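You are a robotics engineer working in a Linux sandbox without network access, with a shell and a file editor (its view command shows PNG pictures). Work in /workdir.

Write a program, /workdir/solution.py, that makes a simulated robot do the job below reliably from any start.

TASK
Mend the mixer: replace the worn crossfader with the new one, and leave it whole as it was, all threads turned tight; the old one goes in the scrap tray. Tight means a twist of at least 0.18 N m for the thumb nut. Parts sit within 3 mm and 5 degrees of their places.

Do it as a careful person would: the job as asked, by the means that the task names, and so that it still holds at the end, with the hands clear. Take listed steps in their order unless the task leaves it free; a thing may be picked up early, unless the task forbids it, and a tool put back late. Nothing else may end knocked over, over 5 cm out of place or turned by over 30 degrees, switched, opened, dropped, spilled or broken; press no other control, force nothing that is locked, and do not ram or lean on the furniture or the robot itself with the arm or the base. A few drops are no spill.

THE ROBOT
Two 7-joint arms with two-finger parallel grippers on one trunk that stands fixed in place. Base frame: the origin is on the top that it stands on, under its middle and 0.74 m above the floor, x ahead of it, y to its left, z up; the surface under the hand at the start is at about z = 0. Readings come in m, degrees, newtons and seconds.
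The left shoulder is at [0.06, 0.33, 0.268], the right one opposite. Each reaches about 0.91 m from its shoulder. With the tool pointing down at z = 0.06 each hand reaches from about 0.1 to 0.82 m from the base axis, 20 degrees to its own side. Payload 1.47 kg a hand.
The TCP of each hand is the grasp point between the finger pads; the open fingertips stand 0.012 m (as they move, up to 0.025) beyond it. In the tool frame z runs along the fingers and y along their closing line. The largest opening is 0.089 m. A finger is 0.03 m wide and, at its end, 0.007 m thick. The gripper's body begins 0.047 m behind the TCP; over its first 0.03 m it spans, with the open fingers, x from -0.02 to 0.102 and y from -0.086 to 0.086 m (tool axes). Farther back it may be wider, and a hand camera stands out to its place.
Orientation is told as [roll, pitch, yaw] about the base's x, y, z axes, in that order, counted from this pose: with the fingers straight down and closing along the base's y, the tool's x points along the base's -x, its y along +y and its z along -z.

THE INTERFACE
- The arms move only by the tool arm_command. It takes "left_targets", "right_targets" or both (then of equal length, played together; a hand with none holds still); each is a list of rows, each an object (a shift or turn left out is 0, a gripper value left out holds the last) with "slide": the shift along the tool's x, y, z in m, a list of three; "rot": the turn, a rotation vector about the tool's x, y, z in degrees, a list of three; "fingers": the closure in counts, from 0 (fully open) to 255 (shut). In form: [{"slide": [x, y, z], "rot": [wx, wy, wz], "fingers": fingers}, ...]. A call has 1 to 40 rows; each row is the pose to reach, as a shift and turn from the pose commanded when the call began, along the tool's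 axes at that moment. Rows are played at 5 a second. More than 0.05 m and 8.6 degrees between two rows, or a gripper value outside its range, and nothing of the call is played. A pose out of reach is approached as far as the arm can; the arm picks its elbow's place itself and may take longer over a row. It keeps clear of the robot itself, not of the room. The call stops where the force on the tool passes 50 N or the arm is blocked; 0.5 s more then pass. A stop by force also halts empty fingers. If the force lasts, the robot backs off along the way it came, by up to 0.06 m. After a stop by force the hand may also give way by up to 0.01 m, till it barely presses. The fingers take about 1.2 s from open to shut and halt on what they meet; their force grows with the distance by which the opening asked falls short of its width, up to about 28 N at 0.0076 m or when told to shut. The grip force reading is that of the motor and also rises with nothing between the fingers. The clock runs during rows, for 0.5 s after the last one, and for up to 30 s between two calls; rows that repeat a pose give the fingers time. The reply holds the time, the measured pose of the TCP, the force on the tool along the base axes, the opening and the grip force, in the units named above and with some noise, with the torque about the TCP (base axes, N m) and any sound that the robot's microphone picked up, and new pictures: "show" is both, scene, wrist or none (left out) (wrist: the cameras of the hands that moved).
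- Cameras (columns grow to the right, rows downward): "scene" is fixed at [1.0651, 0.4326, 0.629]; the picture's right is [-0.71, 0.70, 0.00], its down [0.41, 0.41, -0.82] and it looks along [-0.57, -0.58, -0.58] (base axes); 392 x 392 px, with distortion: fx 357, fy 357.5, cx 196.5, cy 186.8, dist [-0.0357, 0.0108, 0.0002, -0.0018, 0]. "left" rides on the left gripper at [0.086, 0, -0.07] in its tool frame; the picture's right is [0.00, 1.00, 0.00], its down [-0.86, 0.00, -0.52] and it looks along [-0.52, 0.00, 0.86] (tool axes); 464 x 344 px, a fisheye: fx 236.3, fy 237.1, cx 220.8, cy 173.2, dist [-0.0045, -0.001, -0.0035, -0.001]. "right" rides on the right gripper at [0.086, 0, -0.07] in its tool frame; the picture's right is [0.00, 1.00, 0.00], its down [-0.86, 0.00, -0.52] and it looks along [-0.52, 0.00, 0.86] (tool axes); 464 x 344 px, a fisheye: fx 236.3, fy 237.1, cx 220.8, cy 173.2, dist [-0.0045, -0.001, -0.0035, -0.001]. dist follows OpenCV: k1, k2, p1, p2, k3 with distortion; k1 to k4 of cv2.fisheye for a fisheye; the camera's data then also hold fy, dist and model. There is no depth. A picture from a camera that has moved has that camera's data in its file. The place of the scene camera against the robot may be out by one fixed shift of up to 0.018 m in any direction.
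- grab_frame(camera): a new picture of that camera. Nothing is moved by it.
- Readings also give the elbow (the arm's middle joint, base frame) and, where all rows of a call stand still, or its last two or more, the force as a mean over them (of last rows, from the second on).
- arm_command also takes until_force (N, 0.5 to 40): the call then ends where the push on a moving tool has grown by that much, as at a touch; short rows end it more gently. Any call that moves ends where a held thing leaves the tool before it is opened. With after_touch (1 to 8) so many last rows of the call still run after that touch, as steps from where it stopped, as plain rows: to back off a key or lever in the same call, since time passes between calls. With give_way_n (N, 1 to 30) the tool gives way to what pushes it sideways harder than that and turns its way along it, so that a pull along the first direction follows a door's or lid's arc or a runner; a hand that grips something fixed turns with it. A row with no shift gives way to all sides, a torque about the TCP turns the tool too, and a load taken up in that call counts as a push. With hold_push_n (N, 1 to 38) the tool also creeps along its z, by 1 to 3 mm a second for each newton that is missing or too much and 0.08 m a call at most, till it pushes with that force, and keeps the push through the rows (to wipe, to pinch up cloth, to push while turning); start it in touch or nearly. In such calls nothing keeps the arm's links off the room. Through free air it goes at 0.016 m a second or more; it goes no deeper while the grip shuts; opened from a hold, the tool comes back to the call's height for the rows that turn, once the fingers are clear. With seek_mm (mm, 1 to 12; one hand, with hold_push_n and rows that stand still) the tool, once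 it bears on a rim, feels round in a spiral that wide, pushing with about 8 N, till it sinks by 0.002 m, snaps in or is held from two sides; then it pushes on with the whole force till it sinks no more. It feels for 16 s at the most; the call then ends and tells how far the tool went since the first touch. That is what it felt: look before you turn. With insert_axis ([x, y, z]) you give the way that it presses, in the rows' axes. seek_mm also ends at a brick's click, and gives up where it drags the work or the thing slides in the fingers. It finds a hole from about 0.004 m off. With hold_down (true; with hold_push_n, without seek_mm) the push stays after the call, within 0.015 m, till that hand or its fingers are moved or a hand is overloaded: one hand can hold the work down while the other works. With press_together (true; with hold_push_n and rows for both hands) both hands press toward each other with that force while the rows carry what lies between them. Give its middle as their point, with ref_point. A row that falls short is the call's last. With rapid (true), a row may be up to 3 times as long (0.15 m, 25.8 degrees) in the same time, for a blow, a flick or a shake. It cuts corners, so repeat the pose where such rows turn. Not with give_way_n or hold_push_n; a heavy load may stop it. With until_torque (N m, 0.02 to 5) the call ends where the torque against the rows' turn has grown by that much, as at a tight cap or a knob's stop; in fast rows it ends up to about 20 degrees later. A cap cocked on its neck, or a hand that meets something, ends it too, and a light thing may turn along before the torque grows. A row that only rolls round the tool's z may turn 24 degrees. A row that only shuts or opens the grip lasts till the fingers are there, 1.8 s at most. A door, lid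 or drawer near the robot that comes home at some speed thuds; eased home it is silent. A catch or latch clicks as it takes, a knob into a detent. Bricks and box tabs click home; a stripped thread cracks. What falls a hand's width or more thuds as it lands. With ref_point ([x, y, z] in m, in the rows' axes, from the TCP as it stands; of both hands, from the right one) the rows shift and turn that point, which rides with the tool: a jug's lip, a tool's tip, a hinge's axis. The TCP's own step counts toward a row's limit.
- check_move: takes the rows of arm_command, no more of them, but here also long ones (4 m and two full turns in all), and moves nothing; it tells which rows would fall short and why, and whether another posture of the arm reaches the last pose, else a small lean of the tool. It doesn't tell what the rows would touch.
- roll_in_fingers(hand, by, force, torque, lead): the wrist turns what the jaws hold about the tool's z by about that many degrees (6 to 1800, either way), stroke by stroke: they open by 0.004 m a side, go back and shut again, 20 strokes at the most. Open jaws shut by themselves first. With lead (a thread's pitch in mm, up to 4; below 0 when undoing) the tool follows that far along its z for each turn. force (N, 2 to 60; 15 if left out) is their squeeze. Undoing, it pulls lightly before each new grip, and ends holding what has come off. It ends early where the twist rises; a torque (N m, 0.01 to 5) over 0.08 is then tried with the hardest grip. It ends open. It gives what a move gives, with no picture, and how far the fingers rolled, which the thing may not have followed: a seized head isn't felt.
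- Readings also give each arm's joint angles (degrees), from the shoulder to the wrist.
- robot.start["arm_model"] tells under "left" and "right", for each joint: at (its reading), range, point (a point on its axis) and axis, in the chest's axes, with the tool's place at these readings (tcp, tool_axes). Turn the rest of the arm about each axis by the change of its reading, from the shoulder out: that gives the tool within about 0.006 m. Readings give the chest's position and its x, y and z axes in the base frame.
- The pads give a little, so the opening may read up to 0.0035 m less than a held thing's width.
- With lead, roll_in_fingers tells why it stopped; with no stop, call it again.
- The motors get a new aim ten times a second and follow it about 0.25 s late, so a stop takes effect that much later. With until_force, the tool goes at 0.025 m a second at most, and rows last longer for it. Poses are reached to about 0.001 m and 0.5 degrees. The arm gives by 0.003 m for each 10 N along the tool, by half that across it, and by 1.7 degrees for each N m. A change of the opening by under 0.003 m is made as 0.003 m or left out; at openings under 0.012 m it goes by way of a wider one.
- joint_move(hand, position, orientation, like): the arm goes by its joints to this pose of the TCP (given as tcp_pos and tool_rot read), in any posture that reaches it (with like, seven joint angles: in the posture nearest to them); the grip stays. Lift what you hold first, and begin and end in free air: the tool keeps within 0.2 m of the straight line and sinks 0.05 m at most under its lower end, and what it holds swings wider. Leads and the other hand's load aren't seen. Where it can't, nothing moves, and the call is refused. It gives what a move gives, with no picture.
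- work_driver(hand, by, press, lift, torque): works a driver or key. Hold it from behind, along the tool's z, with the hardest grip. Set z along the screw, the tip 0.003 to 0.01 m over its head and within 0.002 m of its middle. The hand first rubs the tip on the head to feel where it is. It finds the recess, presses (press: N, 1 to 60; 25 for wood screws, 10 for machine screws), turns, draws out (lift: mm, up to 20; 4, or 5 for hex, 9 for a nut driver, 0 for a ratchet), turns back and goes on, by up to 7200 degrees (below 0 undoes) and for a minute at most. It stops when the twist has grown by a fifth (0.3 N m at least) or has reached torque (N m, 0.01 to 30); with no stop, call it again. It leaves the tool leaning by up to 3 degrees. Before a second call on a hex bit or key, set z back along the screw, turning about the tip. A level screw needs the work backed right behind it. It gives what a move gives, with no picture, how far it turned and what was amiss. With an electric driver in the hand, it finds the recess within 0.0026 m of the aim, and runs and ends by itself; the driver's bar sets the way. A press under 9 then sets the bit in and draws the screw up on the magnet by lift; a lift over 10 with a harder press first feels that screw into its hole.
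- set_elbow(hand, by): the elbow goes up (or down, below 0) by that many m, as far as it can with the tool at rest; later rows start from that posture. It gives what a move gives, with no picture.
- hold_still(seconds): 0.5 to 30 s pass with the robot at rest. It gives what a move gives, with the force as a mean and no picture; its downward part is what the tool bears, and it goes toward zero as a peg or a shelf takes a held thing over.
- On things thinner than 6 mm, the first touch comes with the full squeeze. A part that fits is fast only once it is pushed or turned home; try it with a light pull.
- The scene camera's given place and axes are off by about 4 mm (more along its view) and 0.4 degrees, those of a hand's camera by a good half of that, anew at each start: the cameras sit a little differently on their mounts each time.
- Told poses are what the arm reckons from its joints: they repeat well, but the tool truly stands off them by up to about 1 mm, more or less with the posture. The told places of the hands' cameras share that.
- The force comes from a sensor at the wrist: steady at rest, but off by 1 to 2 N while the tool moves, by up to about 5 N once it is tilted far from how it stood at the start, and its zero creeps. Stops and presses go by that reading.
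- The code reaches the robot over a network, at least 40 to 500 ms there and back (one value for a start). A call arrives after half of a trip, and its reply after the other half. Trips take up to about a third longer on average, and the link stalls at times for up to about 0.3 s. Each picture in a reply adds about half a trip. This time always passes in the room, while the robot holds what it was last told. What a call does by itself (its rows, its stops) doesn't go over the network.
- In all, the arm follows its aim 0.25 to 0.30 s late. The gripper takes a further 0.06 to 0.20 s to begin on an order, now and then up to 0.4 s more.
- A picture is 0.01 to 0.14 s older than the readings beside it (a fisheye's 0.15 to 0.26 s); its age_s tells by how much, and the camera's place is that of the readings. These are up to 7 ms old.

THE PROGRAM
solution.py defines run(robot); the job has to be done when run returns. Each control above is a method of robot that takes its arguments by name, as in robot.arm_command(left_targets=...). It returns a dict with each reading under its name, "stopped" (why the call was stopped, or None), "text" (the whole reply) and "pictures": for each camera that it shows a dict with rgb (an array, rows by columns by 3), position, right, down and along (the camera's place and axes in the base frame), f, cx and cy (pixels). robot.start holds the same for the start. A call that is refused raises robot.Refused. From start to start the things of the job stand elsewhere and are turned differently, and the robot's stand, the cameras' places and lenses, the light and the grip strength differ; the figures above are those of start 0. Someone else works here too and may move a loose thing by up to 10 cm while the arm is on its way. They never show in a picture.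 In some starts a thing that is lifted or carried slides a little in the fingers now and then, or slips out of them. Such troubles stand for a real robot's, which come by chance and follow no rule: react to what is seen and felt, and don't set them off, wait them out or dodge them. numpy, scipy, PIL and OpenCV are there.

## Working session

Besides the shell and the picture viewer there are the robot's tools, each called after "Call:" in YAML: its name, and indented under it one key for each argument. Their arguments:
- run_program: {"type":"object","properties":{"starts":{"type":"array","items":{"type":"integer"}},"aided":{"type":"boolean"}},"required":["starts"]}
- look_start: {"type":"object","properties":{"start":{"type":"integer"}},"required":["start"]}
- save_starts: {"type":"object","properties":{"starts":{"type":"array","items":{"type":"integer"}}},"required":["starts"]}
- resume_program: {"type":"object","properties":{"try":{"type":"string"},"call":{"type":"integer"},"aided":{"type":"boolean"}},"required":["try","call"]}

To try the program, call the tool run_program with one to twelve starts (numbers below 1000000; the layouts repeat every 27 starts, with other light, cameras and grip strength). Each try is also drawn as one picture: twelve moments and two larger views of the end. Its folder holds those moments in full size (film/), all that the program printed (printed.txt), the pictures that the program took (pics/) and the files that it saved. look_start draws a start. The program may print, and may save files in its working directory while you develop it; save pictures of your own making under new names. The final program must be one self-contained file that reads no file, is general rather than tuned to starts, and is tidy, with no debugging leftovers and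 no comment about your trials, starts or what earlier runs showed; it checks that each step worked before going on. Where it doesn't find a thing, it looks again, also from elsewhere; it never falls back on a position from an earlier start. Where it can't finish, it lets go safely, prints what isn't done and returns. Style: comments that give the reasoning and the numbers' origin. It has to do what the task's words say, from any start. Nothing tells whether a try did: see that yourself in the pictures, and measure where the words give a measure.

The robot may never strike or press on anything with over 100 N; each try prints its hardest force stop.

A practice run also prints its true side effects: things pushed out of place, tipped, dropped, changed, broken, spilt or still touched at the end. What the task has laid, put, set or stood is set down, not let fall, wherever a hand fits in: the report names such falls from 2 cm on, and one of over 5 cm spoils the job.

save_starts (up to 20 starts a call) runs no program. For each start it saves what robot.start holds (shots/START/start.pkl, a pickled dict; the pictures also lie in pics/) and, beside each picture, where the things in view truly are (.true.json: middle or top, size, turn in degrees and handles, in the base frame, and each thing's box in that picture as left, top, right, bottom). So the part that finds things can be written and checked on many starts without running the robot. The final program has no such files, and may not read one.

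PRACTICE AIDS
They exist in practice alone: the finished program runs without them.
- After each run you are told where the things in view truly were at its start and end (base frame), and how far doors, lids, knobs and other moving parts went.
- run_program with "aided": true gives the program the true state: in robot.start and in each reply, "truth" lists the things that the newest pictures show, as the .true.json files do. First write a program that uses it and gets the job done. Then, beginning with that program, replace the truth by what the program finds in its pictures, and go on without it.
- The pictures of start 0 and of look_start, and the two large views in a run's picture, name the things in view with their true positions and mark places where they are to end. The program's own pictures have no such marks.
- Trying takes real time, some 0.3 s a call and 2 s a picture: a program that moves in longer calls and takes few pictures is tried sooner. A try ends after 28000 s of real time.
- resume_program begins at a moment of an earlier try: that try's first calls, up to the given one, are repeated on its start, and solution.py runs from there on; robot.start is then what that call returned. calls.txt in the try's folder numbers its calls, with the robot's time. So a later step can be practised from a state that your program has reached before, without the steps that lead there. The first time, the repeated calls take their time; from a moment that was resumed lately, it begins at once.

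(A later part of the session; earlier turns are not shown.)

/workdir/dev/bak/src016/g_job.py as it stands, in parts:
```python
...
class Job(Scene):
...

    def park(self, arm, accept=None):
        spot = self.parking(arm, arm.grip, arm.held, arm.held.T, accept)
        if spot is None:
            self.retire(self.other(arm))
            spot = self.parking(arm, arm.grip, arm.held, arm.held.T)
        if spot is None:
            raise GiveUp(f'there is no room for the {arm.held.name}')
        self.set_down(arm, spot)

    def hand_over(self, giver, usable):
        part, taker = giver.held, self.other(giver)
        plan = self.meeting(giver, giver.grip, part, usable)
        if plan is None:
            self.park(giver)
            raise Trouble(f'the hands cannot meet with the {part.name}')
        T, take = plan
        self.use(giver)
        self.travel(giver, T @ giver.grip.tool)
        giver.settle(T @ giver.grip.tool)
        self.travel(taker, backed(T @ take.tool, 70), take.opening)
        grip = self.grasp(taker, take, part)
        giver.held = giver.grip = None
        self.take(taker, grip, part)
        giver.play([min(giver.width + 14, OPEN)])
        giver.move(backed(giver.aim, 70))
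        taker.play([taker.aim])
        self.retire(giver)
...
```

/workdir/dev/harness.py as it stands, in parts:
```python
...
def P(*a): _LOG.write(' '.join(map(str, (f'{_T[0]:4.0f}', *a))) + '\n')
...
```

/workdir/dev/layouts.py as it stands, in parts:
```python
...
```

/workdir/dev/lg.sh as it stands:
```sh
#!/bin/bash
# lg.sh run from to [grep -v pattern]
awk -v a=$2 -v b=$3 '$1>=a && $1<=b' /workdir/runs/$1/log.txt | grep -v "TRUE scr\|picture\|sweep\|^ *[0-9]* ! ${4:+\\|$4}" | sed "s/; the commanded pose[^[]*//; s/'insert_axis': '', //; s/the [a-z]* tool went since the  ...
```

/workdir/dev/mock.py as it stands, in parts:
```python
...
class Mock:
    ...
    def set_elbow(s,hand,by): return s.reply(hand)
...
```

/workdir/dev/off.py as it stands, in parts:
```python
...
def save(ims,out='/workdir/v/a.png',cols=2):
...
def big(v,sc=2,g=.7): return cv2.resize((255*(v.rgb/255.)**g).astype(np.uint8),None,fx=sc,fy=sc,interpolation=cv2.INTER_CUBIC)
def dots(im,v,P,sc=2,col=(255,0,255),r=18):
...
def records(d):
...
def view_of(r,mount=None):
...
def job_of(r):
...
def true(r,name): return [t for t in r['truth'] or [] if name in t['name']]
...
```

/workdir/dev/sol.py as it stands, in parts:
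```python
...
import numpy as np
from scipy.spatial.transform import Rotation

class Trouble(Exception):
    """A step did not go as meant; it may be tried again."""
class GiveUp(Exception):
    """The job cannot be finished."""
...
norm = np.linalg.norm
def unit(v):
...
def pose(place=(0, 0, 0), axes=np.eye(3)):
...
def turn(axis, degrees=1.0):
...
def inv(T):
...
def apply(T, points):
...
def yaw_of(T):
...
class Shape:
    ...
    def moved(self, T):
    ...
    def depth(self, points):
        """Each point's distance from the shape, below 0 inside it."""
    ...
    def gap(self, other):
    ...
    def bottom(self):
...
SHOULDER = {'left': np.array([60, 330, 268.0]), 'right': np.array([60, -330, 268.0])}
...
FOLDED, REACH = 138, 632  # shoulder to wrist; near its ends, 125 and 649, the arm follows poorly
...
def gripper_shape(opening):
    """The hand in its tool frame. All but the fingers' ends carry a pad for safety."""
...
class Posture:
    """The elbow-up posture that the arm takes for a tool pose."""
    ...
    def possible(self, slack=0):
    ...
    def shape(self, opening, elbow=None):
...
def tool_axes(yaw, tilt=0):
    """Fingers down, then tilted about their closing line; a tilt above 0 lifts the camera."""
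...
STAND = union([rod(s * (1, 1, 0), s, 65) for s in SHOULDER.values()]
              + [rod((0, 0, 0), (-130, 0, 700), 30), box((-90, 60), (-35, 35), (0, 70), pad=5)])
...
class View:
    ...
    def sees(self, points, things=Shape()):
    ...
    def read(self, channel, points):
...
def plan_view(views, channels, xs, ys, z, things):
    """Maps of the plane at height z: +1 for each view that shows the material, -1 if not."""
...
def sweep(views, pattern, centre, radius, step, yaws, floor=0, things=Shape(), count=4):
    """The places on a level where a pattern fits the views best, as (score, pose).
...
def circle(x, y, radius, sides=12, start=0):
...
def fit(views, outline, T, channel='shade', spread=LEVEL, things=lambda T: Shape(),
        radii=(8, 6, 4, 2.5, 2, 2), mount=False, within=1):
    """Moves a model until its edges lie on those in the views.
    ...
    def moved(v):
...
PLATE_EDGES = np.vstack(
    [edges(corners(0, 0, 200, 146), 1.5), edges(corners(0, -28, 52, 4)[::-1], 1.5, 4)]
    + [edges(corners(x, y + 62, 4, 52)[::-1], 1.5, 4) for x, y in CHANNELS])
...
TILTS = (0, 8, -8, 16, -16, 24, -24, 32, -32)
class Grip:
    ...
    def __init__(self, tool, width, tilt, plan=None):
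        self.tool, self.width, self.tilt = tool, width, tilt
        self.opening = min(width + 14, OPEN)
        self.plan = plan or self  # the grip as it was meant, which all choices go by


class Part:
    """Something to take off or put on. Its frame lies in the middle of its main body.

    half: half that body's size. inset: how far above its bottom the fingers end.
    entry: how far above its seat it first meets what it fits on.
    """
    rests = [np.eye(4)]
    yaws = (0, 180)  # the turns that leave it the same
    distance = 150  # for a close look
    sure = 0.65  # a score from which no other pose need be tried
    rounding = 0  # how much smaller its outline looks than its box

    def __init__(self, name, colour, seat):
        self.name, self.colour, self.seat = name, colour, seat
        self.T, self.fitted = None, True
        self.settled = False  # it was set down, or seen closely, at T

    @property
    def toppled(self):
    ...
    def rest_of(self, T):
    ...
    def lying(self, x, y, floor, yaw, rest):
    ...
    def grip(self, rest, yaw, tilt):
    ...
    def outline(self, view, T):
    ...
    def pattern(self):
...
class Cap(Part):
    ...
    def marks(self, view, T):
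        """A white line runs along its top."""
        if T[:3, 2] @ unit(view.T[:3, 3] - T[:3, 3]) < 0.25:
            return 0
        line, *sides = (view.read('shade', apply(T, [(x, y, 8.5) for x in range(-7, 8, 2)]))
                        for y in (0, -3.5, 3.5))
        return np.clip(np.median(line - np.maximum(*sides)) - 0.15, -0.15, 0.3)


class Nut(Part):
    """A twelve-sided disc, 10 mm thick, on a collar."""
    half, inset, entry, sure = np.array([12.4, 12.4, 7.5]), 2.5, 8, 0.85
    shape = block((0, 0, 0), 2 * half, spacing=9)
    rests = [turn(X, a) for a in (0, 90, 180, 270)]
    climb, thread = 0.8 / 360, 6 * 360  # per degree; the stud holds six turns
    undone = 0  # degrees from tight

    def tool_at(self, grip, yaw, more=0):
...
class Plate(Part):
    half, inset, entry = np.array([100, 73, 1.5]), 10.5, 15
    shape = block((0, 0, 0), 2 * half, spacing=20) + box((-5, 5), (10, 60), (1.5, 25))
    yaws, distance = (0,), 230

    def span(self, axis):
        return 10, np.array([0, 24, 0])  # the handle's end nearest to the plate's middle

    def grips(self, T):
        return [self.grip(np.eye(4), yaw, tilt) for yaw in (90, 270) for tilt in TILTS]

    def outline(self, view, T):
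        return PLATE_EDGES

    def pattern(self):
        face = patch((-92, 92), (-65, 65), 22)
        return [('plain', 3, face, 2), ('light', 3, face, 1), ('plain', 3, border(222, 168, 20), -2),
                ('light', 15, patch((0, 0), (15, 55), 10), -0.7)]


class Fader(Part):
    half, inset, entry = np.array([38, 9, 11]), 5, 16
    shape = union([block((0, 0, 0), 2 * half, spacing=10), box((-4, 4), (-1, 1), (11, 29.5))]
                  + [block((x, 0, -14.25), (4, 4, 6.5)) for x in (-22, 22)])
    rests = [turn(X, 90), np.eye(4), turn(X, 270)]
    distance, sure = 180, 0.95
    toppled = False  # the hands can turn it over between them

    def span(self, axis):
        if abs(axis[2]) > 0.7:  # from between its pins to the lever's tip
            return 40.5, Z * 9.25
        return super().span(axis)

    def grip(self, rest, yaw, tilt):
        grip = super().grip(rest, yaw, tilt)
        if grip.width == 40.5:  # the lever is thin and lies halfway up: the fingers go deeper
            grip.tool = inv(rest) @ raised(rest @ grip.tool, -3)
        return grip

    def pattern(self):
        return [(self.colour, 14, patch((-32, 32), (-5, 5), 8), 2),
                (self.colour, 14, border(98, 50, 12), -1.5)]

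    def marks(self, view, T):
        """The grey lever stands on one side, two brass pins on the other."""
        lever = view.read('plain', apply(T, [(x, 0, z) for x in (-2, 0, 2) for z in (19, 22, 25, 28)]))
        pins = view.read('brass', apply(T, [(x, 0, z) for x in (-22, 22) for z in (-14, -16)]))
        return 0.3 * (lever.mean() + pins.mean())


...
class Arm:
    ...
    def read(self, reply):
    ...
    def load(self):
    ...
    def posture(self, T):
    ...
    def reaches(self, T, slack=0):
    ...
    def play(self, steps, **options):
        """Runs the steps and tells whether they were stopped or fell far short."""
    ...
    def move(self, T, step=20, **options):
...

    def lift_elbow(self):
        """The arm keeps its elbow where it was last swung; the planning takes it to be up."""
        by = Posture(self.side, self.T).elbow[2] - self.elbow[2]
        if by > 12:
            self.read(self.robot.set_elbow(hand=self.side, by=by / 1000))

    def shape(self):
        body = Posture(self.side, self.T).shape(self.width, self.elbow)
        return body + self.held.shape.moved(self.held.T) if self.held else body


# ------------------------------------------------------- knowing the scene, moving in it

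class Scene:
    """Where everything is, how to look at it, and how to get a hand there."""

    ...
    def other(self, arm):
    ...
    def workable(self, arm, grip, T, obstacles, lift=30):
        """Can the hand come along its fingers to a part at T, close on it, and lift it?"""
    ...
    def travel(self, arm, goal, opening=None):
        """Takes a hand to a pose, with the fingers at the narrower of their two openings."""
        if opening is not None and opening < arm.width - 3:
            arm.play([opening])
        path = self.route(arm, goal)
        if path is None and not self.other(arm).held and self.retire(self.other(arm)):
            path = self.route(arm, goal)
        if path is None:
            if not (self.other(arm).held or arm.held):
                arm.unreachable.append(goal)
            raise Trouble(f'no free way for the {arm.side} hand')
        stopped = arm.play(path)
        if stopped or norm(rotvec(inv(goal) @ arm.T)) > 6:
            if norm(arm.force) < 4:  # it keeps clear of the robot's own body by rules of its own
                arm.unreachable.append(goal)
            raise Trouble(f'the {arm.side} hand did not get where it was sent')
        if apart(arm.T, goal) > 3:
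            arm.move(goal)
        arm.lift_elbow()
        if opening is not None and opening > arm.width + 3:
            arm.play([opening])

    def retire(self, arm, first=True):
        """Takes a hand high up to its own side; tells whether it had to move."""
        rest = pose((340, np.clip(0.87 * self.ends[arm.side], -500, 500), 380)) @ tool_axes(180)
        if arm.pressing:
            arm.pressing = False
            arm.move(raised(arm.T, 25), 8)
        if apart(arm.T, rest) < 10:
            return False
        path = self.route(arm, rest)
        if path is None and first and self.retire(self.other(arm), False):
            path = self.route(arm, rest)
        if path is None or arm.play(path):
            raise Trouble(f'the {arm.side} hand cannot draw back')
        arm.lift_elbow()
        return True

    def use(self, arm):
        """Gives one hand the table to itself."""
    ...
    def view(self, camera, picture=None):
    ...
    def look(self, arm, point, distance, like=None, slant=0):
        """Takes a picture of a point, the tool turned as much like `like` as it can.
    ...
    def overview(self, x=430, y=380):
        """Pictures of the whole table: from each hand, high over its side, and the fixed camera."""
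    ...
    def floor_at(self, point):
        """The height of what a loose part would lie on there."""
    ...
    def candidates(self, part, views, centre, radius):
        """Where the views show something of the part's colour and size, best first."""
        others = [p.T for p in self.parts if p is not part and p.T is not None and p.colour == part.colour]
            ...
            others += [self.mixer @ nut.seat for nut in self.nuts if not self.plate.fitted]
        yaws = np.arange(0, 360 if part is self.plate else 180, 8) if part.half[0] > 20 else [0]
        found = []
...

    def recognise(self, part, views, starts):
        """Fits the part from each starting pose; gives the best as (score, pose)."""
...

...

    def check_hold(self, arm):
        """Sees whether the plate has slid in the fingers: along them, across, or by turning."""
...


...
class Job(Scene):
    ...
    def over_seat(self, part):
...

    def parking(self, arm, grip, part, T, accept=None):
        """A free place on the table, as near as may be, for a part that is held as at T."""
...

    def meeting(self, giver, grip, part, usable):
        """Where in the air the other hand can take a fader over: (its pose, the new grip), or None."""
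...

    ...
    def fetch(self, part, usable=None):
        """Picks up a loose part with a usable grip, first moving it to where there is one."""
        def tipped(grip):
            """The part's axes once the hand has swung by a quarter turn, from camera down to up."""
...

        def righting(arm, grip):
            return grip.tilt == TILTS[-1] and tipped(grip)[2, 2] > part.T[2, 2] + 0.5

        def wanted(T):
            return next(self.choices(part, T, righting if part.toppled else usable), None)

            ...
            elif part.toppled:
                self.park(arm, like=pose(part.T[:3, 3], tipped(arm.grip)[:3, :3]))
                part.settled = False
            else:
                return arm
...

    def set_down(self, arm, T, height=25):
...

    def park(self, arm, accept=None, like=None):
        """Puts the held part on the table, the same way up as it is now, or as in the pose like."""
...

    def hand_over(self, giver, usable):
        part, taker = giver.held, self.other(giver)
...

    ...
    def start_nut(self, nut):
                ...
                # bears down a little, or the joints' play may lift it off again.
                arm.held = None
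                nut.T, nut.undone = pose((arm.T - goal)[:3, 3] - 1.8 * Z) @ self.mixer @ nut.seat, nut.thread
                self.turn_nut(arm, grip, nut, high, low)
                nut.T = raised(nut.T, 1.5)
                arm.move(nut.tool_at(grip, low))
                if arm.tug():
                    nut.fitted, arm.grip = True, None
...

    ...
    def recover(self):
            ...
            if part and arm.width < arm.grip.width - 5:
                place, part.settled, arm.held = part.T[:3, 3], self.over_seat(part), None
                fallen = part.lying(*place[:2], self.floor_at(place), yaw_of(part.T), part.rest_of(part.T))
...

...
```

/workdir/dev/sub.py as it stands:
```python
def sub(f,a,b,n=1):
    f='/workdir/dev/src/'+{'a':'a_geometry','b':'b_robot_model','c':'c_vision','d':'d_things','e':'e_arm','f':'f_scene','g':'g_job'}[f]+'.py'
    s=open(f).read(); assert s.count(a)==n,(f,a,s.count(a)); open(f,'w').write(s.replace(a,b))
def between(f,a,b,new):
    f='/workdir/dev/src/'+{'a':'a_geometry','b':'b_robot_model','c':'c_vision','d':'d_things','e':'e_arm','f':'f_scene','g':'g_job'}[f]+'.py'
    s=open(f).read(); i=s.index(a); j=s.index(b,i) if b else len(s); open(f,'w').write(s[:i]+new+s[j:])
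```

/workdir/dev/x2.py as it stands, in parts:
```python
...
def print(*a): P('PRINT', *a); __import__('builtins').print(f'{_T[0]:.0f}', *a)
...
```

View /workdir/v/a.png

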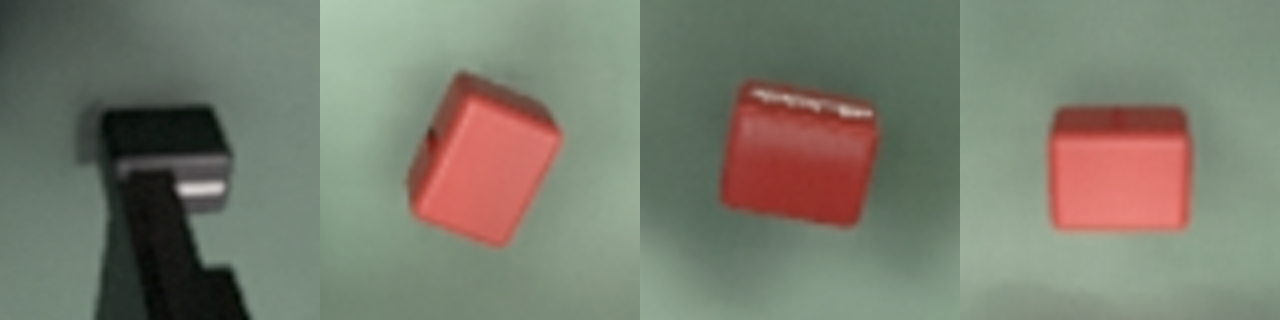

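```bash
cd /workdir; cat > v/m2.py <<'EOF'
import sys; sys.path.insert(0,'dev')
from off import *
st=pickle.load(open('shots/0/start.pkl','rb')); print([ (np.round(j['range'])) for j in st['arm_model']['left']['joints']] if 'joints' in st['arm_model']['left'] else st['arm_model']['left'].keys())
for tilt in (32,40,48,56):
    print('tilt',tilt)
    for d in (300,400,450,500,550,600,650,700):
        out=[]
        for yaw in range(0,181,15):
            T=pose((60+d,330,30))@tool_axes(yaw,tilt); P=Posture('left',T)
            out.append('%4.0f%s'%(abs(P.spin),'*' if P.possible() else ' ') if P.stretch<REACH and P.bend>22 else '  -  ')
        print('  ',d,*out)
EOF
python3 v/m2.py; W=190 dev/lg.sh 021_start73 730 870 | head -70
```

```text
dict_keys(['at', 'range', 'point', 'axis', 'slides', 'tcp', 'tool_axes'])
tilt 32
   300  180   174   168   162   157   152   147   143   140   139*   -     -     -  
   400  180   172   165   158   151   145   140   136*  133*  130*   -     -     -  
   450  180   172   163   156   148   142   136*  132*  128*  124*   -     -     -  
   500  180   171   162   153   145   139*  132*  127*  122*  117*   -     -     -  
   550  180   169   160   150   142   135*  128*  122*  116*  110*   -     -     -  
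   600   -     -     -    147   138*  131*  123*  117*  110*  103*   -     -     -  
   650   -     -     -     -     -    125*  118*  111*  104*   95*   -     -      0*
   700   -     -     -     -     -     -     -    105*   97*   87*   -     -     -  
tilt 40
   300  180   174   169   164   160   157   154   152   151   152   155   165    -  
   400  180   173   166   160   154   150   147   144   144   145   149    -     -  
   450  180   172   164   157   151   146   142   140*  139*  139*  143    -     -  
   500  180   171   162   154   148   142   138*  135*  133*  133*   -     -     -  
   550   -     -    159   151   144   138*  133*  130*  128*  127*   -     -     -  
   600   -     -     -     -    138*  133*  128*  124*  121*  119*   -     -     -  
   650   -     -     -     -     -     -    122*  118*  115*  111*   -     -     -  
   700   -     -     -     -     -     -     -    111*  107*  103*   -     -     -  
tilt 48
   300  180   175   170   166   163   160   159   159   159   161   165   171   180 
   400  180   173   166   161   156   153   151   151   152   155   160   169   180 
   450  180   172   164   158   153   149   147   146   147   150   156   166   180 
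   500   -    170   161   154   149   145   143   142   142   145   151   162   180 
   550   -     -     -     -    144   140   138*  136*  137*  139*  145    -     -  
   600   -     -     -     -     -    134*  132*  131*  131*  132*  137*   -     -  
   650   -     -     -     -     -     -    125*  124*  124*  125*  127*   -     -  
   700   -     -     -     -     -     -     -    117*  117*  116*  115*   -     -  
tilt 56
   300  180   175   171   167   165   163   163   164   166   169   173   176   180 
   400  180   173   167   162   158   156   155   156   158   162   167   173   180 
   450  180   171   164   158   154   152   151   152   154   158   164   171   180 
   500   -     -     -    153   149   147   146   147   149   154   160   169   180 
   550   -     -     -     -    143   142   141   142   144   148   155   166   180 
   600   -     -     -     -     -    134*  135*  136*  138*  142   150   162   180 
   650   -     -     -     -     -     -    127*  129*  132*  136*  143   156    -  
   700   -     -     -     -     -     -     -    121*  124*  128*  134*   -     -  
 734 #262 l 20r (682.1 40.9 114.9) (-0 1 134) F(0.0 0.5 1.1) Tz 0.01 w32.0 j7 -32 
 735 #263 l 1r (681.7 41.0 108.8) (-0 0 134) F(-0.3 0.8 -0.2) Tz 0.04 w32.0 j7 -32 
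 736 #264 l 1r (681.6 41.0 108.7) (-0 0 134) F(-0.1 0.4 -0.2) Tz 0.04 w32.0 j7 -32 
 738 #265 l 1r (681.5 40.3 110.4) (0 -0 134) F(-0.1 0.5 0.0) Tz 0.03 w32.0 j7 -31 
 739 #266 l 1r (681.7 40.4 110.6) (0 -0 134) F(0.1 0.3 0.0) Tz 0.03 w32.0 j7 -31 
 739 view 23 left
 739 mixer (616.4 -21.6 0.0) yaw 134.3 share 0.64 n 98 
 739 > grasp left grip(w18 (0.0 0.0 19.7) z(0.00 0.00 -1.00)) worn crossfader
 740 #268 l 1r (680.8 41.3 110.9) (0 -0 134) F(-0.5 0.5 0.1) Tz 0.01 w32.0 j7 -31 
 742 #269 l 7r (680.2 40.7 76.2) (0 -0 134) F(0.0 0.6 -0.2) Tz 0.03 w32.0 j7 -32 {'until_force': 6} 
 744 #270 l 1r (681.0 41.6 77.1) (0 -0 134) F(1.8 1.9 0.3) Tz 0.05 w18.0 j7 -32 
 744 grasped grip(w18 (0.1 0.0 20.1) z(0.00 0.00 -1.00))
 745 #271 l 2r (681.0 41.6 77.1) (0 -0 134) F(6.3 0.4 -6.5) Tz 0.05 w18.0 j7 -32 
 747 #272 l 2r (681.0 41.6 77.1) (0 -0 134) F(6.3 0.0 -12.1) Tz 0.05 w18.0 j7 -32 
 748 #273 l 2r (681.2 41.6 77.3) (0 -1 134) F(7.5 -0.9 -17.2) Tz 0.06 w18.0 j7 -32 
 749 #274 l 2r (681.3 41.6 78.0) (1 -1 135) F(5.4 -0.3 -21.3) Tz 0.07 w18.0 j7 -32 
 751 #275 l 2r (685.9 39.4 101.4) (0 -0 134) F(-0.1 0.4 0.5) Tz 0.02 w18.0 j7 -32 [('heard', 'pop')]
 752 #276 l 2r (680.8 42.6 117.7) (0 -0 134) F(-0.3 0.6 -0.9) Tz 0.02 w18.0 j7 -32 
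 754 #277 r 6r (598.8 -47.7 124.6) (-21 1 178) F(-0.2 -0.8 -0.5) Tz 0.00 w0.0 j7 17 
 759 #278 r 21r (337.5 -499.5 379.1) (-0 0 180) F(-0.6 -0.9 -0.3) Tz 0.00 w0.0 j7 -29 
 759 > hand_over left function
 765 #279 l 21r (393.3 -268.4 105.1) (32 0 165) F(0.5 0.6 -1.1) Tz 0.01 w18.0 j7 -1 
 766 #280 l set_elbow (393.0 -268.5 105.2) (32 0 165) F(0.6 0.4 -0.8) Tz -0.02 w18.0 j7 2 {'by': (0.012149790967332591)} 
 768 #281 l 1r (393.0 -268.5 105.0) (32 0 165) F(0.6 0.5 -0.6) Tz -0.01 w18.0 j7 2 
 769 #282 l 1r (392.2 -269.3 107.3) (32 -0 165) F(0.7 0.6 -1.0) Tz -0.01 w18.0 j7 3 
 774 #283 r 22r (370.2 -346.8 133.1) (0 -58 75) F(0.5 -0.6 -1.6) Tz 0.12 w0.0 j7 31 
 776 #284 r 1r (370.3 -346.4 134.0) (0 -58 75) F(0.0 -0.3 -1.4) Tz 0.04 w88.9 j7 32 
 776 > grasp right grip(w76 (0.0 13.2 0.0) z(0.00 -1.00 -0.00)) worn crossfader
 778 #285 r 3r (377.8 -316.7 114.6) (0 -58 75) F(0.0 -0.4 -1.7) Tz 0.06 w88.9 j7 30 
 780 #286 r 7r (385.5 -288.6 96.6) (0 -58 75) F(-0.1 -0.1 -1.5) Tz 0.02 w88.9 j7 28 {'until_force': 6} 
 782 #287 r 1r (386.1 -289.6 97.0) (0 -58 74) F(1.8 -2.5 -1.6) Tz 0.16 w76.0 j7 28 
 782 grasped grip(w76 (-0.0 12.5 0.2) z(0.00 -1.00 -0.00))
 784 #288 l 1r (392.3 -269.8 107.4) (32 -0 165) F(0.8 1.1 -0.6) Tz -0.01 w32.0 j7 4 
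 786 #289 l 4r (401.6 -233.5 166.3) (32 -0 165) F(0.6 0.3 -0.4) Tz -0.01 w32.0 j7 2 
 787 #290 r 1r (385.3 -289.2 96.6) (0 -58 74) F(0.0 -0.4 -1.5) Tz 0.05 w76.0 j7 28 
 794 #291 l 25r (340.2 481.8 380.8) (0 -1 180) F(0.0 0.5 0.3) Tz 0.03 w32.0 j7 9 row 25: the arm was blocked (forearm on something outside)[('the left forearm leant on something, up to 38 N'
 794 > recover
 795 #292 r 4r (385.1 -288.9 127.1) (0 -58 74) F(-0.2 -0.2 -1.7) Tz 0.02 w76.0 j7 33 [('hardest press of base, trunk or arm so far', '38 N'), ('stops so far', 1)]
 795 PRINT Trying again: the left hand cannot draw back
 795 > scrap worn crossfader
 795 > park right
 795 > set_down right (390.0 -310.0 108.3) yaw 164.6
 798 #293 r 6r (384.9 -321.9 133.6) (-83 -90 157) F(-0.3 0.1 -2.4) Tz -0.01 w76.0 j7 13 [('hardest press of base, trunk or arm so far', '38 N'), ('stops so far', 1)]
 801 #294 r 13r (385.5 -320.5 108.0) (-26 -90 100) F(-0.4 0.2 -1.5) Tz -0.02 w76.0 j7 10 {'until_force': 3.5} row 9: TOUCH[('hardest press of base, trunk or arm so far', '38 N'), ('stops so 
 802 #295 r 1r (385.4 -320.5 108.0) (-22 -90 96) F(-0.2 0.0 -2.1) Tz 0.02 w88.9 j7 10 [('hardest press of base, trunk or arm so far', '38 N'), ('stops so far', 1)]
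 804 #296 r 3r (376.5 -350.4 108.0) (-23 -90 97) F(0.1 0.0 -1.8) Tz 0.05 w88.9 j7 11 [('hardest press of base, trunk or arm so far', '38 N'), ('stops so far', 1)]
 804 > fetch worn crossfader
 804 > find worn crossfader right (388.9 -308.4 128.1) yaw -15.4 up (0.00 0.00 -1.00)
 805 #297 l 3r (339.8 500.3 379.8) (0 -0 -180) F(0.0 0.8 -0.2) Tz 0.03 w32.0 j7 7 [('hardest press of base, trunk or arm so far', '38 N'), ('stops so far', 1)]
 807 #298 l set_elbow (339.8 499.6 380.0) (0 -0 180) F(0.3 0.5 -0.4) Tz 0.03 w32.0 j7 -15 {'by': (0.07176287202179867)} [('hardest press of base, trunk or arm so far', '38 N'), ('stops so fa
 812 #299 r 20r (376.1 -305.4 203.5) (-0 0 165) F(0.3 -0.7 -0.5) Tz 0.00 w88.9 j7 4 [('hardest press of base, trunk or arm so far', '38 N'), ('stops so far', 1)]
 812 view 24 right
 812 recognise worn crossfader 1 starts 0.00 None
 812 TRUE worn crossfader (431 -387 9) -48.0 90
 812 recognise worn crossfader 7 starts 0.32 (407.6 -369.7 9.0) yaw 132.3 up (-0.00 1.00 0.00)
 812 TRUE worn crossfader (431 -387 9) -48.0 90
 816 #301 r 7r (435.5 -322.6 340.1) (-0 -0 165) F(0.2 -0.7 -0.1) Tz -0.01 w88.9 j7 7 [('hardest press of base, trunk or arm so far', '38 N'), ('stops so far', 1)]
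 816 view 25 right
 820 #303 r 11r (392.0 -450.2 92.0) (-0 -0 165) F(0.3 -0.3 0.0) Tz 0.00 w88.9 j7 -8 [('hardest press of base, trunk or arm so far', '38 N'), ('stops so far', 1)]
 820 view 26 right
 820 recognise worn crossfader 1 starts 0.00 None
 820 TRUE worn crossfader (431 -387 9) -48.0 90
 820 recognise worn crossfader 13 starts 1.22 (424.3 -388.5 9.0) yaw 132.2 up (0.00 1.00 0.00)
 820 TRUE worn crossfader (431 -387 9) -48.0 90
 820 > grasp right grip(w40 (0.0 17.4 9.3) z(0.00 -1.00 -0.00)) worn crossfader
 823 #305 r 1r (391.5 -449.9 91.6) (-0 0 165) F(0.0 -0.7 -0.2) Tz 0.01 w54.7 j7 -8 [('hardest press of base, trunk or arm so far', '38 N'), ('stops so far', 1)]
 825 #306 r 6r (430.8 -381.8 59.9) (-0 -0 132) F(-0.3 -0.5 -0.4) Tz 0.00 w54.7 j7 40 [('hardest press of base, trunk or arm so far', '38 N'), ('stops so far', 1)]
 827 #307 r 7r (431.0 -382.1 26.4) (-0 -0 132) F(-0.1 -0.5 -0.1) Tz -0.01 w54.7 j7 44 {'until_force': 6} [('hardest press of base, trunk or arm so far', '38 N'), ('stops so far', 1)]
 830 #308 r 1r (431.0 -382.2 26.3) (-0 -0 132) F(0.0 -0.5 -0.1) Tz 0.00 w40.3 j7 44 [('hardest press of base, trunk or arm so far', '38 N'), ('stops so far', 1)]
 830 grasped grip(w40 (0.2 17.3 9.3) z(0.00 -1.00 -0.00))
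```

```bash
cd /workdir; sed -i 's/; s\/np.float64\/\/;/; s\/np.float64\/\/; s\/\\[(.hardest press.*\/\/;/' dev/lg.sh; W=170 dev/lg.sh 021_start73 830 1140 '#[0-9]* [lr] ' | head -120
```

```text
 830 grasped grip(w40 (0.2 17.3 9.3) z(0.00 -1.00 -0.00))
 831 > hand_over right function
 831 > park right
 831 > set_down right (490.0 -570.0 9.0) yaw 87.5 up (0.00 1.00 0.00)
 842 > recover
 844 PRINT Trying again: the hands cannot meet with the worn crossfader
 844 > scrap worn crossfader
 844 > fetch worn crossfader
 844 > find worn crossfader right (491.3 -569.0 22.2) yaw -2.5 up (0.00 -0.00 -1.00)
 848 view 27 right
 848 recognise worn crossfader 1 starts 1.35 (490.0 -571.1 9.0) yaw 88.4 up (0.00 1.00 0.00)
 848 TRUE worn crossfader (497 -572 9) -92.0 90
 848 > grasp right grip(w76 (0.0 13.2 0.0) z(0.00 -1.00 -0.00)) worn crossfader
 857 grasped grip(w76 (-0.0 13.8 0.1) z(0.00 -1.00 -0.00))
 858 > locate_tray right
 860 PRINT INJECT drop worn crossfader [ 489. -571. 61.]
 865 > recover
 868 PRINT Trying again: the worn crossfader slipped from the fingers
 868 > scrap worn crossfader
 868 > fetch worn crossfader
 868 > find worn crossfader right (489.2 -571.1 22.2) yaw -1.5 up (0.00 -0.00 -1.00)
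 870 view 28 right
 870 recognise worn crossfader 0 starts 0.00 None
 870 TRUE worn crossfader (491 -574 9) -101.0 90
 870 recognise worn crossfader 12 starts 1.28 (484.3 -571.5 9.0) yaw 79.2 up (-0.00 1.00 0.00)
 870 TRUE worn crossfader (491 -574 9) -101.0 90
 870 > grasp right grip(w76 (0.0 13.2 0.0) z(0.00 -1.00 -0.00)) worn crossfader
 878 grasped grip(w76 (-0.0 13.8 0.0) z(0.00 -1.00 -0.00))
 879 > locate_tray right
 884 view 29 right
 884 > set_down right (555.0 -309.0 13.0) yaw 88.0 up (0.00 1.00 0.00) 45
 893 > push_on new crossfader
 893 > fetch new crossfader function
 893 > find new crossfader right (714.0 -390.0 22.2) yaw -105.0 up (0.00 -0.00 -1.00)
 898 view 30 right
 898 recognise new crossfader 0 starts 0.00 None
 898 TRUE new crossfader (715 -401 9) -16.0 90
 898 recognise new crossfader 12 starts 1.18 (715.3 -395.4 9.0) yaw -15.4 up (-0.00 1.00 0.00)
 898 TRUE new crossfader (715 -401 9) -16.0 90
 898 > grasp right grip(w76 (0.0 13.2 0.0) z(0.00 -1.00 -0.00)) new crossfader
 912 grasped grip(w76 (-0.0 12.8 0.9) z(0.00 -1.00 -0.00))
 913 > hand_over right function
 918 PRINT INJECT drop new crossfader [ 546. -335. 87.]
 923 > recover
 927 PRINT Trying again: the new crossfader slipped from the fingers
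 927 > push_on new crossfader
 927 > fetch new crossfader function
 927 > find new crossfader right None
 929 view 31 right
 929 recognise new crossfader 0 starts 0.00 None
 929 TRUE new crossfader (550 -327 31) -126.0 90
 929 recognise new crossfader 12 starts 0.71 (548.8 -320.7 21.5) yaw 55.2
 929 TRUE new crossfader (550 -327 31) -126.0 90
 934 view 32 right
 934 recognise new crossfader 12 starts 0.36 (549.9 -319.6 21.5) yaw 54.5
 934 TRUE new crossfader (550 -327 31) -126.0 90
 937 view 33 right
 941 view 34 right
 941 recognise new crossfader 0 starts 0.00 None
 941 TRUE new crossfader (550 -327 31) -126.0 90
 941 recognise new crossfader 12 starts 0.74 (536.2 -341.0 13.0) yaw -125.3 up (-0.00 1.00 0.00)
 941 TRUE new crossfader (550 -327 31) -126.0 90
 949 view 35 right
 949 recognise new crossfader 12 starts 0.38 (536.2 -341.1 13.0) yaw -125.1 up (-0.00 1.00 0.00)
 949 TRUE new crossfader (550 -327 31) -126.0 90
 952 view 36 right
 952 recognise new crossfader 0 starts 0.00 None
 952 TRUE new crossfader (550 -327 31) -126.0 90
 952 recognise new crossfader 12 starts 0.67 (565.5 -317.5 13.0) yaw -123.0 up (-0.00 1.00 0.00)
 952 TRUE new crossfader (550 -327 31) -126.0 90
 962 view 37 right
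 962 recognise new crossfader 12 starts 0.43 (565.5 -318.0 13.0) yaw -123.9 up (-0.00 1.00 0.00)
 962 TRUE new crossfader (550 -327 31) -126.0 90
 965 view 38 right
 965 recognise new crossfader 0 starts 0.00 None
 965 TRUE new crossfader (550 -327 31) -126.0 90
 965 recognise new crossfader 12 starts 0.70 (568.0 -330.2 13.0) yaw -126.7 up (-0.00 1.00 0.00)
 965 TRUE new crossfader (550 -327 31) -126.0 90
 974 view 39 right
 974 recognise new crossfader 12 starts 0.43 (567.9 -330.4 13.0) yaw -126.9 up (0.00 1.00 0.00)
 974 TRUE new crossfader (550 -327 31) -126.0 90
 974 > overview
 980 view 40 left
 987 view 41 right
 987 view 42 scene
 995 view 43 right
 995 recognise new crossfader 0 starts 0.00 None
 995 TRUE new crossfader (550 -327 31) -126.0 90
 995 recognise new crossfader 12 starts 0.72 (541.8 -335.1 13.0) yaw -124.1 up (0.00 1.00 0.00)
 995 TRUE new crossfader (550 -327 31) -126.0 90
1000 view 44 right
1000 recognise new crossfader 12 starts 0.42 (548.7 -327.2 21.5) yaw 53.5
1000 TRUE new crossfader (550 -327 31) -126.0 90
1011 view 45 left
1011 recognise new crossfader 0 starts 0.00 None
1011 TRUE new crossfader (550 -327 31) -126.0 90
1011 recognise new crossfader 6 starts 0.00 None
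1011 TRUE new crossfader (550 -327 31) -126.0 90
1022 view 46 right
1022 recognise new crossfader 0 starts 0.00 None
1022 TRUE new crossfader (550 -327 31) -126.0 90
1022 recognise new crossfader 6 starts 0.00 None
1022 TRUE new crossfader (550 -327 31) -126.0 90
1022 > recover
1026 PRINT Trying again: the new crossfader is not to be found
1026 > push_on new crossfader
1026 > fetch new crossfader function
1026 > find new crossfader right None
1029 view 47 right
1029 recognise new crossfader 0 starts 0.00 None
1029 TRUE new crossfader (550 -327 31) -126.0 90
1029 recognise new crossfader 12 starts 0.81 (545.9 -324.2 13.0) yaw -126.3 up (0.00 1.00 0.00)
1029 TRUE new crossfader (550 -327 31) -126.0 90
1034 view 48 right
1034 recognise new crossfader 12 starts 0.59 (545.8 -324.3 13.0) yaw 53.9 up (-0.00 1.00 0.00)
1034 TRUE new crossfader (550 -327 31) -126.0 90
1034 > recover
1037 PRINT Trying again: no hand can get at the new crossfader
1037 > push_on new crossfader
1037 > fetch new crossfader function
```

```bash
cd /workdir; cat > v/e1.py <<'EOF'
import sys; sys.path.insert(0,'dev')
from sub import *
# ---- elbow
between('e','    def lift_elbow(self):','    def shape(self):','''    def lift_elbow(self):
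        """The elbow drifts outward as the hand moves; the planning takes it to be up."""
        by = Posture(self.side, self.T).elbow[2] - self.elbow[2]
        if by > 8:
            self.read(self.robot.set_elbow(hand=self.side, by=by / 1000))

    def follow(self, path):
        """Plays a long way in pieces, so that the elbow cannot drift far; tells whether it was stopped."""
        for piece in np.array_split(path, len(path) // 9 + 1):
            if self.play(list(piece)):
                return True
            self.lift_elbow()
        return False

''')
sub('f',"        stopped = arm.play(path)\n","        stopped = arm.follow(path)\n")
sub('f',"""            arm.move(goal)
        arm.lift_elbow()
""","""            arm.move(goal)
""")
sub('f',"""        if path is None or arm.play(path):
            raise Trouble(f'the {arm.side} hand cannot draw back')
        arm.lift_elbow()
""","""        if path is None or arm.follow(path):
            raise Trouble(f'the {arm.side} hand cannot draw back')
""")
sub('f',"np.clip(0.87 * self.ends[arm.side], -500, 500)","np.clip(0.8 * self.ends[arm.side], -500, 500)")
# ---- cap marks
between('d',"        if T[:3, 2] @ unit(view.T[:3, 3] - T[:3, 3]) < 0.25:","class Nut",'''        line, *sides = (apply(T, [(x, y, 8.5) for x in range(-7, 8, 2)]) for y in (0, -3.5, 3.5))
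        if T[:3, 2] @ unit(view.T[:3, 3] - T[:3, 3]) < 0.25 or not view.sees(line).all():
            return 0
        brighter = view.read('shade', line) - np.maximum(*(view.read('shade', side) for side in sides))
        return np.clip(np.median(brighter) - 0.15, -0.15, 0.3)


''')
# ---- parking
between('g',"    def parking(self","    def meeting(",'''    def free_cells(self, part):
        """Cells of the table, and the room that each has to its edge and to other things."""
        xs, ys = np.arange(60, 900, 10), np.arange(-700, 700, 10)
        things = self.things(part)
        if part is not self.plate and self.plate.fitted and self.plate_place is not None:
            things += self.plate.shape.moved(self.plate_place)
        table = plan_view(self.overviews, ['table'], xs, ys, 0, self.things())['table'] > 0
        inland = 10 * cv2.distanceTransform(np.pad(table, 1).astype(np.uint8), cv2.DIST_L2, 5)[1:-1, 1:-1]
        cells = np.array(list(product(xs, ys, [10])), float)
        # Tall things have to stand farther off, for the hand.
        room = np.minimum.reduce([inland.ravel(), things.depth(cells), (things + STAND).depth(cells + 60 * Z) - 25])
        return cells, room

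    def parking(self, arm, grip, part, T, accept=None, swung=None):
        """A free place on the table, as near as may be, for a part that is held as at T.

        It is to lie the same way up as now, if the grip allows, or with the axes swung.
        """
        def fall(rest):  # a steeply tilted finger reaches lower than the part
            hand = gripper_shape(round(grip.width)).moved(part.lying(0, 0, 0, 0, rest) @ grip.tool)
            return max(1.5 - hand.bottom(), 0)

        rests = sorted(part.rests, key=lambda rest: -rest[2, :3] @ T[2, :3])
        rest = min(rests, key=lambda rest: fall(rest) > 12) if swung is None else swung
        cells, room = self.free_cells(part)
        obstacles, helper, height = self.obstacles(part), self.other(arm), fall(rest)
        robot = STAND + helper.shape() if helper.pressing else STAND
        room = np.minimum(room, robot.depth(cells + 60 * Z) - 25)
        need = 90 if part is self.plate else part.half[0] + 32
        away = norm(cells[:, :2] - SHOULDER[arm.side][:2], axis=1)
        cost = norm(cells[:, :2] - T[:2, 3], axis=1) + 3 * np.maximum(away - 630, 0) - np.minimum(room - need, 20)
        nearest = np.minimum(*(norm(cells[:, :2] - s[:2], axis=1) for s in SHOULDER.values()))
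        order = [i for i in np.argsort(cost) if room[i] > need and nearest[i] > 230 and away[i] < 690]
        tight = KDTree(cells[room < 15, :2])
        for i, by in product(order[:600:2] + order[600::9], sorted(range(-180, 180, 15), key=abs)):
            spot = part.lying(*cells[i, :2], height, yaw_of(T @ inv(rest)) + by, rest)
            if part is self.plate and tight.query(apply(spot, PLATE_EDGES[::4, :3])[:, :2])[0].min() < 7:
                continue
            if (arm.reaches(spot @ grip.tool, slack=-12 if swung is None else -2)
                    and arm.posture(spot @ grip.tool).shape(grip.opening).gap(robot) > 20
                    and self.workable(arm, grip, spot, obstacles, lift=90)
                    and (accept is None or accept(spot))):
                return spot
        return None

''')
sub('a',"from scipy.spatial.transform import Rotation","from scipy.spatial import KDTree\nfrom scipy.spatial.transform import Rotation")
between('g',"    def park(self","    def hand_over(",'''    def park(self, arm, accept=None):
        """Puts the held part on the table, if possible in a pose that accept agrees to."""
        spot = self.parking(arm, arm.grip, arm.held, arm.held.T, accept)
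        if spot is None:
            self.retire(self.other(arm))
            spot = self.parking(arm, arm.grip, arm.held, arm.held.T)
        if spot is None:
            raise GiveUp(f'there is no room for the {arm.held.name}')
        self.set_down(arm, spot)

    def tip_over(self, arm):
        """Sets the held part down swung so far that it tips on to its next face."""
        part = arm.held
        for by in (84, 74, 64):
            spot = self.parking(arm, arm.grip, part, part.T, swung=arm.grip.swung(by))
            if spot is not None:
                self.set_down(arm, spot)
                return self.let_fall(part)
        self.park(arm)

    def let_fall(self, part):
        """Guesses where a part comes to lie that is neither held nor at rest."""
        place, rest = part.T[:3, 3], part.rest_of(part.T)
        part.T, part.settled = part.lying(*place[:2], self.floor_at(place), yaw_of(part.T @ inv(rest)), rest), False

''')
sub('d',"""        self.plan = plan or self  # the grip as it was meant, which all choices go by
""","""        self.plan = plan or self  # the grip as it was meant, which all choices go by

    def swung(self, by):
        \"\"\"The part's axes once the hand has tilted by that much more.\"\"\"
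        return pose(axes=(tool_axes(0, self.tilt + by) @ inv(self.tool))[:3, :3])
""")
between('g',"        def tipped(grip):","        def wanted(T):",'''        def righting(arm, grip):
            return grip.tilt == TILTS[-1] and grip.swung(90)[2, 2] > part.T[2, 2] + 0.5

''')
sub('g',"""                self.park(arm, like=pose(part.T[:3, 3], tipped(arm.grip)[:3, :3]))
                part.settled = False
""","""                self.tip_over(arm)
""")
between('g',"                place, part.settled, arm.held =","            if arm.pressing:",'''                arm.held = None
                if self.over_seat(part):
                    part.T, part.settled = self.mixer @ part.seat, True
                else:
                    self.let_fall(part)
''')
# ---- finding
between('f',"    def recognise(self","    def check_hold(",'''    def recognise(self, part, views, starts, spread=(6, 6, 0, 0, 0, 25), radii=(9, 6, 4, 2.5, 2.5)):
        """Fits the part from each starting pose; gives the best as (score, pose)."""
        things, results = self.things(part), [(0, None)]
        for start in starts:
            T, share, count, _ = fit(views, part.outline, start, part.colour, spread,
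                                     lambda T: things, radii, within=1.4)
            marks = [part.marks(view, T) for view in views]
            if count > 12:  # where it was left is a little likelier than anywhere else
                results.append((share + max(marks, key=abs) + 0.08 * (start is part.T), T))
        return max(results, key=lambda result: result[0])

    def recognise_level(self, part, views, place):
        yaws = (0, 180) if part.large else (0, 45, 90, 135)
        starts = [part.lying(*T[:3, 3], yaw_of(T) + yaw, rest)
                  for T in self.candidates(part, views, place, 60)[:2] for rest in part.rests for yaw in yaws]
        return self.recognise(part, views, starts + [part.T] * part.settled)

    def recognise_leaning(self, part, views, place):
        """For a part that has fallen on or against something; two views tell its height."""
        found = [sweep(views, part.pattern(), place, 80, 4, np.arange(0, 180, 8), floor, count=1)[0]
                 for floor in range(0, 101, 10)]
        T = max(found, key=lambda item: item[0])[1]
        leans = np.vstack([(0, 0), circle(0, 0, 20, 4), circle(0, 0, 40, 8)])
        starts = [T @ turn((*lean, 0)) @ part.lying(0, 0, 0, yaw, rest)
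                  for lean, rest, yaw in product(leans, part.rests, (0, 180))]
        return self.recognise(part, views, starts, (12,) * 6, (24, 16, 12, 9, 6, 4, 2.5, 2.5))

    def find(self, part, arm, like=None):
        """Looks closely where the part was last; if it is not there, farther and farther about."""
        def search(place, slant):
            views = [self.look(self.use(arm), place, part.distance, like, slant)]
            score, T = self.recognise(part, views, [part.T] * part.settled)
            if score < part.sure:
                score, T = self.recognise_level(part, views, place)
                if score < 0.4 and not part.large:
                    return False
                # One view tells neither how high it lies nor surely which way round.
                place = T[:3, 3] if score > 0.4 else place
                aside = 100 if arm.posture(arm.aim).spin > 0 else -100
                views.append(self.look(arm, place, part.distance, turn(Z, aside) @ arm.aim, slant))
                score, T = self.recognise_level(part, views, place)
            if score < part.sure and part.large:
                better, leaning = self.recognise_leaning(part, views, place)
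                score, T = (better, leaning) if better > score + 0.15 else (score, T)
            if score > part.enough:
                part.T, part.settled = T, True
            return score > part.enough

        last = part.T[:3, 3]
        if search(last, 21):
            return
        for wide in (False, True):
            views = self.overview() if wide else [self.look(arm, last, 330, like, 21)]
            for T in self.candidates(part, views, (450, 0) if wide else last, 600 if wide else 200)[:3]:
                arm = self.nearest(T[:3, 3])
                if search(T[:3, 3] + 10 * Z, 21 if wide else 28):
                    return
        raise Trouble(f'the {part.name} is not to be found')

''')
sub('f',"if part.half[0] > 20 else [0]","if part.large else [0]")
sub('d',"""    sure = 0.65  # a score from which no other pose need be tried
""","""    sure, enough = 0.65, 0.55  # scores from which no other pose need be tried, and one is believed
    large = False
""")
sub('d',"    yaws, distance = (0,), 230\n","    yaws, distance, large = (0,), 230, True\n")
sub('d',"    distance, sure = 180, 0.95\n","    distance, large, sure, enough = 180, True, 0.95, 0.75\n")
EOF
python3 v/e1.py; dev/build.sh dev/harness.py dev/x2.py
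cat > v/t14.py <<'EOF'
import sys; sys.path.insert(0,'dev')
from off import *
import sol
ims=[]
for a in sys.argv[2:]:
    d,ks=a.split(':'); R=records(d); rs=[R[int(k)] for k in ks.split(',')]; j=job_of(rs[0]); V=[view_of(r) for r in rs]
    part=[p for p in j.parts if sys.argv[1] in p.name][0]; t=true(rs[0],part.name)[0]; t0=time.time()
    part.settled=False
    s0,T0=j.recognise_level(part,V,part.T[:3,3]); s,T=j.recognise_leaning(part,V,part.T[:3,3])
    print(a,'level %.2f leaning %.2f'%(s0,s),None if T is None else (T[:3,3].round(),round(yaw_of(T)),T[2,:3].round(2)),'true',t['centre'],t['yaw'],t['tilt'],'%.0fs'%(time.time()-t0))
    for v in V: ims.append(dots(big(v,1),v,apply(T,part.outline(v,T)[:,:3]) if T is not None else np.zeros((1,3)),1,r=14))
save(ims,cols=4 if len(ims)>4 else 2)
EOF
for r in 74 75; do W=120 dev/lg.sh 021_start$r 485 570 | grep -B1 "view" | grep -v "^--" | cut -c1-70 | paste - - | head -9; done
```

```text
 494 #188 l 19r (666.9 133.2 186.2) (0 -0 127) F(-0.4 0.0 0.2) Tz 0.01	 494 view 19 left
 500 #195 l 1r (657.6 144.7 142.7) (-0 0 128) F(-0.3 0.2 0.1) Tz 0.00 	 500 view 20 left
 520 #211 l 1r (645.5 192.5 217.5) (0 -0 124) F(-0.4 0.3 0.0) Tz 0.00 	 520 view 21 left
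 523 #213 l 5r (668.0 159.1 309.0) (-0 -0 124) F(0.1 -0.2 0.5) Tz -0.0	 523 view 22 left
 527 #215 l 5r (657.2 169.4 210.6) (-0 -0 124) F(-0.5 0.3 0.0) Tz -0.0	 527 view 23 left
 530 #217 l 4r (638.9 109.1 180.3) (-0 -0 124) F(-0.1 0.0 0.0) Tz -0.0	 530 view 24 left
 533 #219 l 4r (588.9 151.6 210.5) (-0 0 123) F(-0.1 0.0 0.3) Tz -0.02	 533 view 25 left
 533 TRUE fader plate (641 200 102) 33.0 3	 533 > overview
 540 #223 l 1r (430.7 378.9 381.1) (0 22 170) F(-0.6 -0.1 0.2) Tz 0.00	 540 view 26 left
 495 #215 l 1r (691.4 229.6 141.3) (0 0 -150) F(0.3 0.1 0.2) Tz 0.01 w	 495 view 22 left
 498 #217 l 5r (726.6 250.1 232.7) (0 0 -150) F(0.0 0.3 -0.3) Tz 0.02 	 498 view 23 left
 502 #219 l 5r (707.9 255.9 134.9) (0 0 -150) F(0.3 0.2 0.0) Tz 0.02 w	 502 view 24 left
 507 #221 l 8r (779.1 49.8 102.7) (0 45 -150) F(0.2 0.2 -0.5) Tz 0.00 	 507 view 25 left
 511 #223 l 9r (663.8 170.9 180.7) (0 0 -150) F(0.1 0.1 0.0) Tz 0.02 w	 511 view 26 left
 511 TRUE fader plate (691 237 59) 125.0 25	 511 > overview
 518 #226 l 1r (429.7 381.3 378.7) (0 22 170) F(0.2 0.0 -0.2) Tz 0.01 	 518 view 27 left
 522 #229 r 1r (429.6 -380.4 380.3) (-0 22 -170) F(0.0 -0.6 0.3) Tz 0.	 522 view 28 right
 522 view 29 scene	 530 #233 l 14r (685.1 244.4 150.4) (0 0 -150) F(0.4 0.5 0.3) Tz 0.03 
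```

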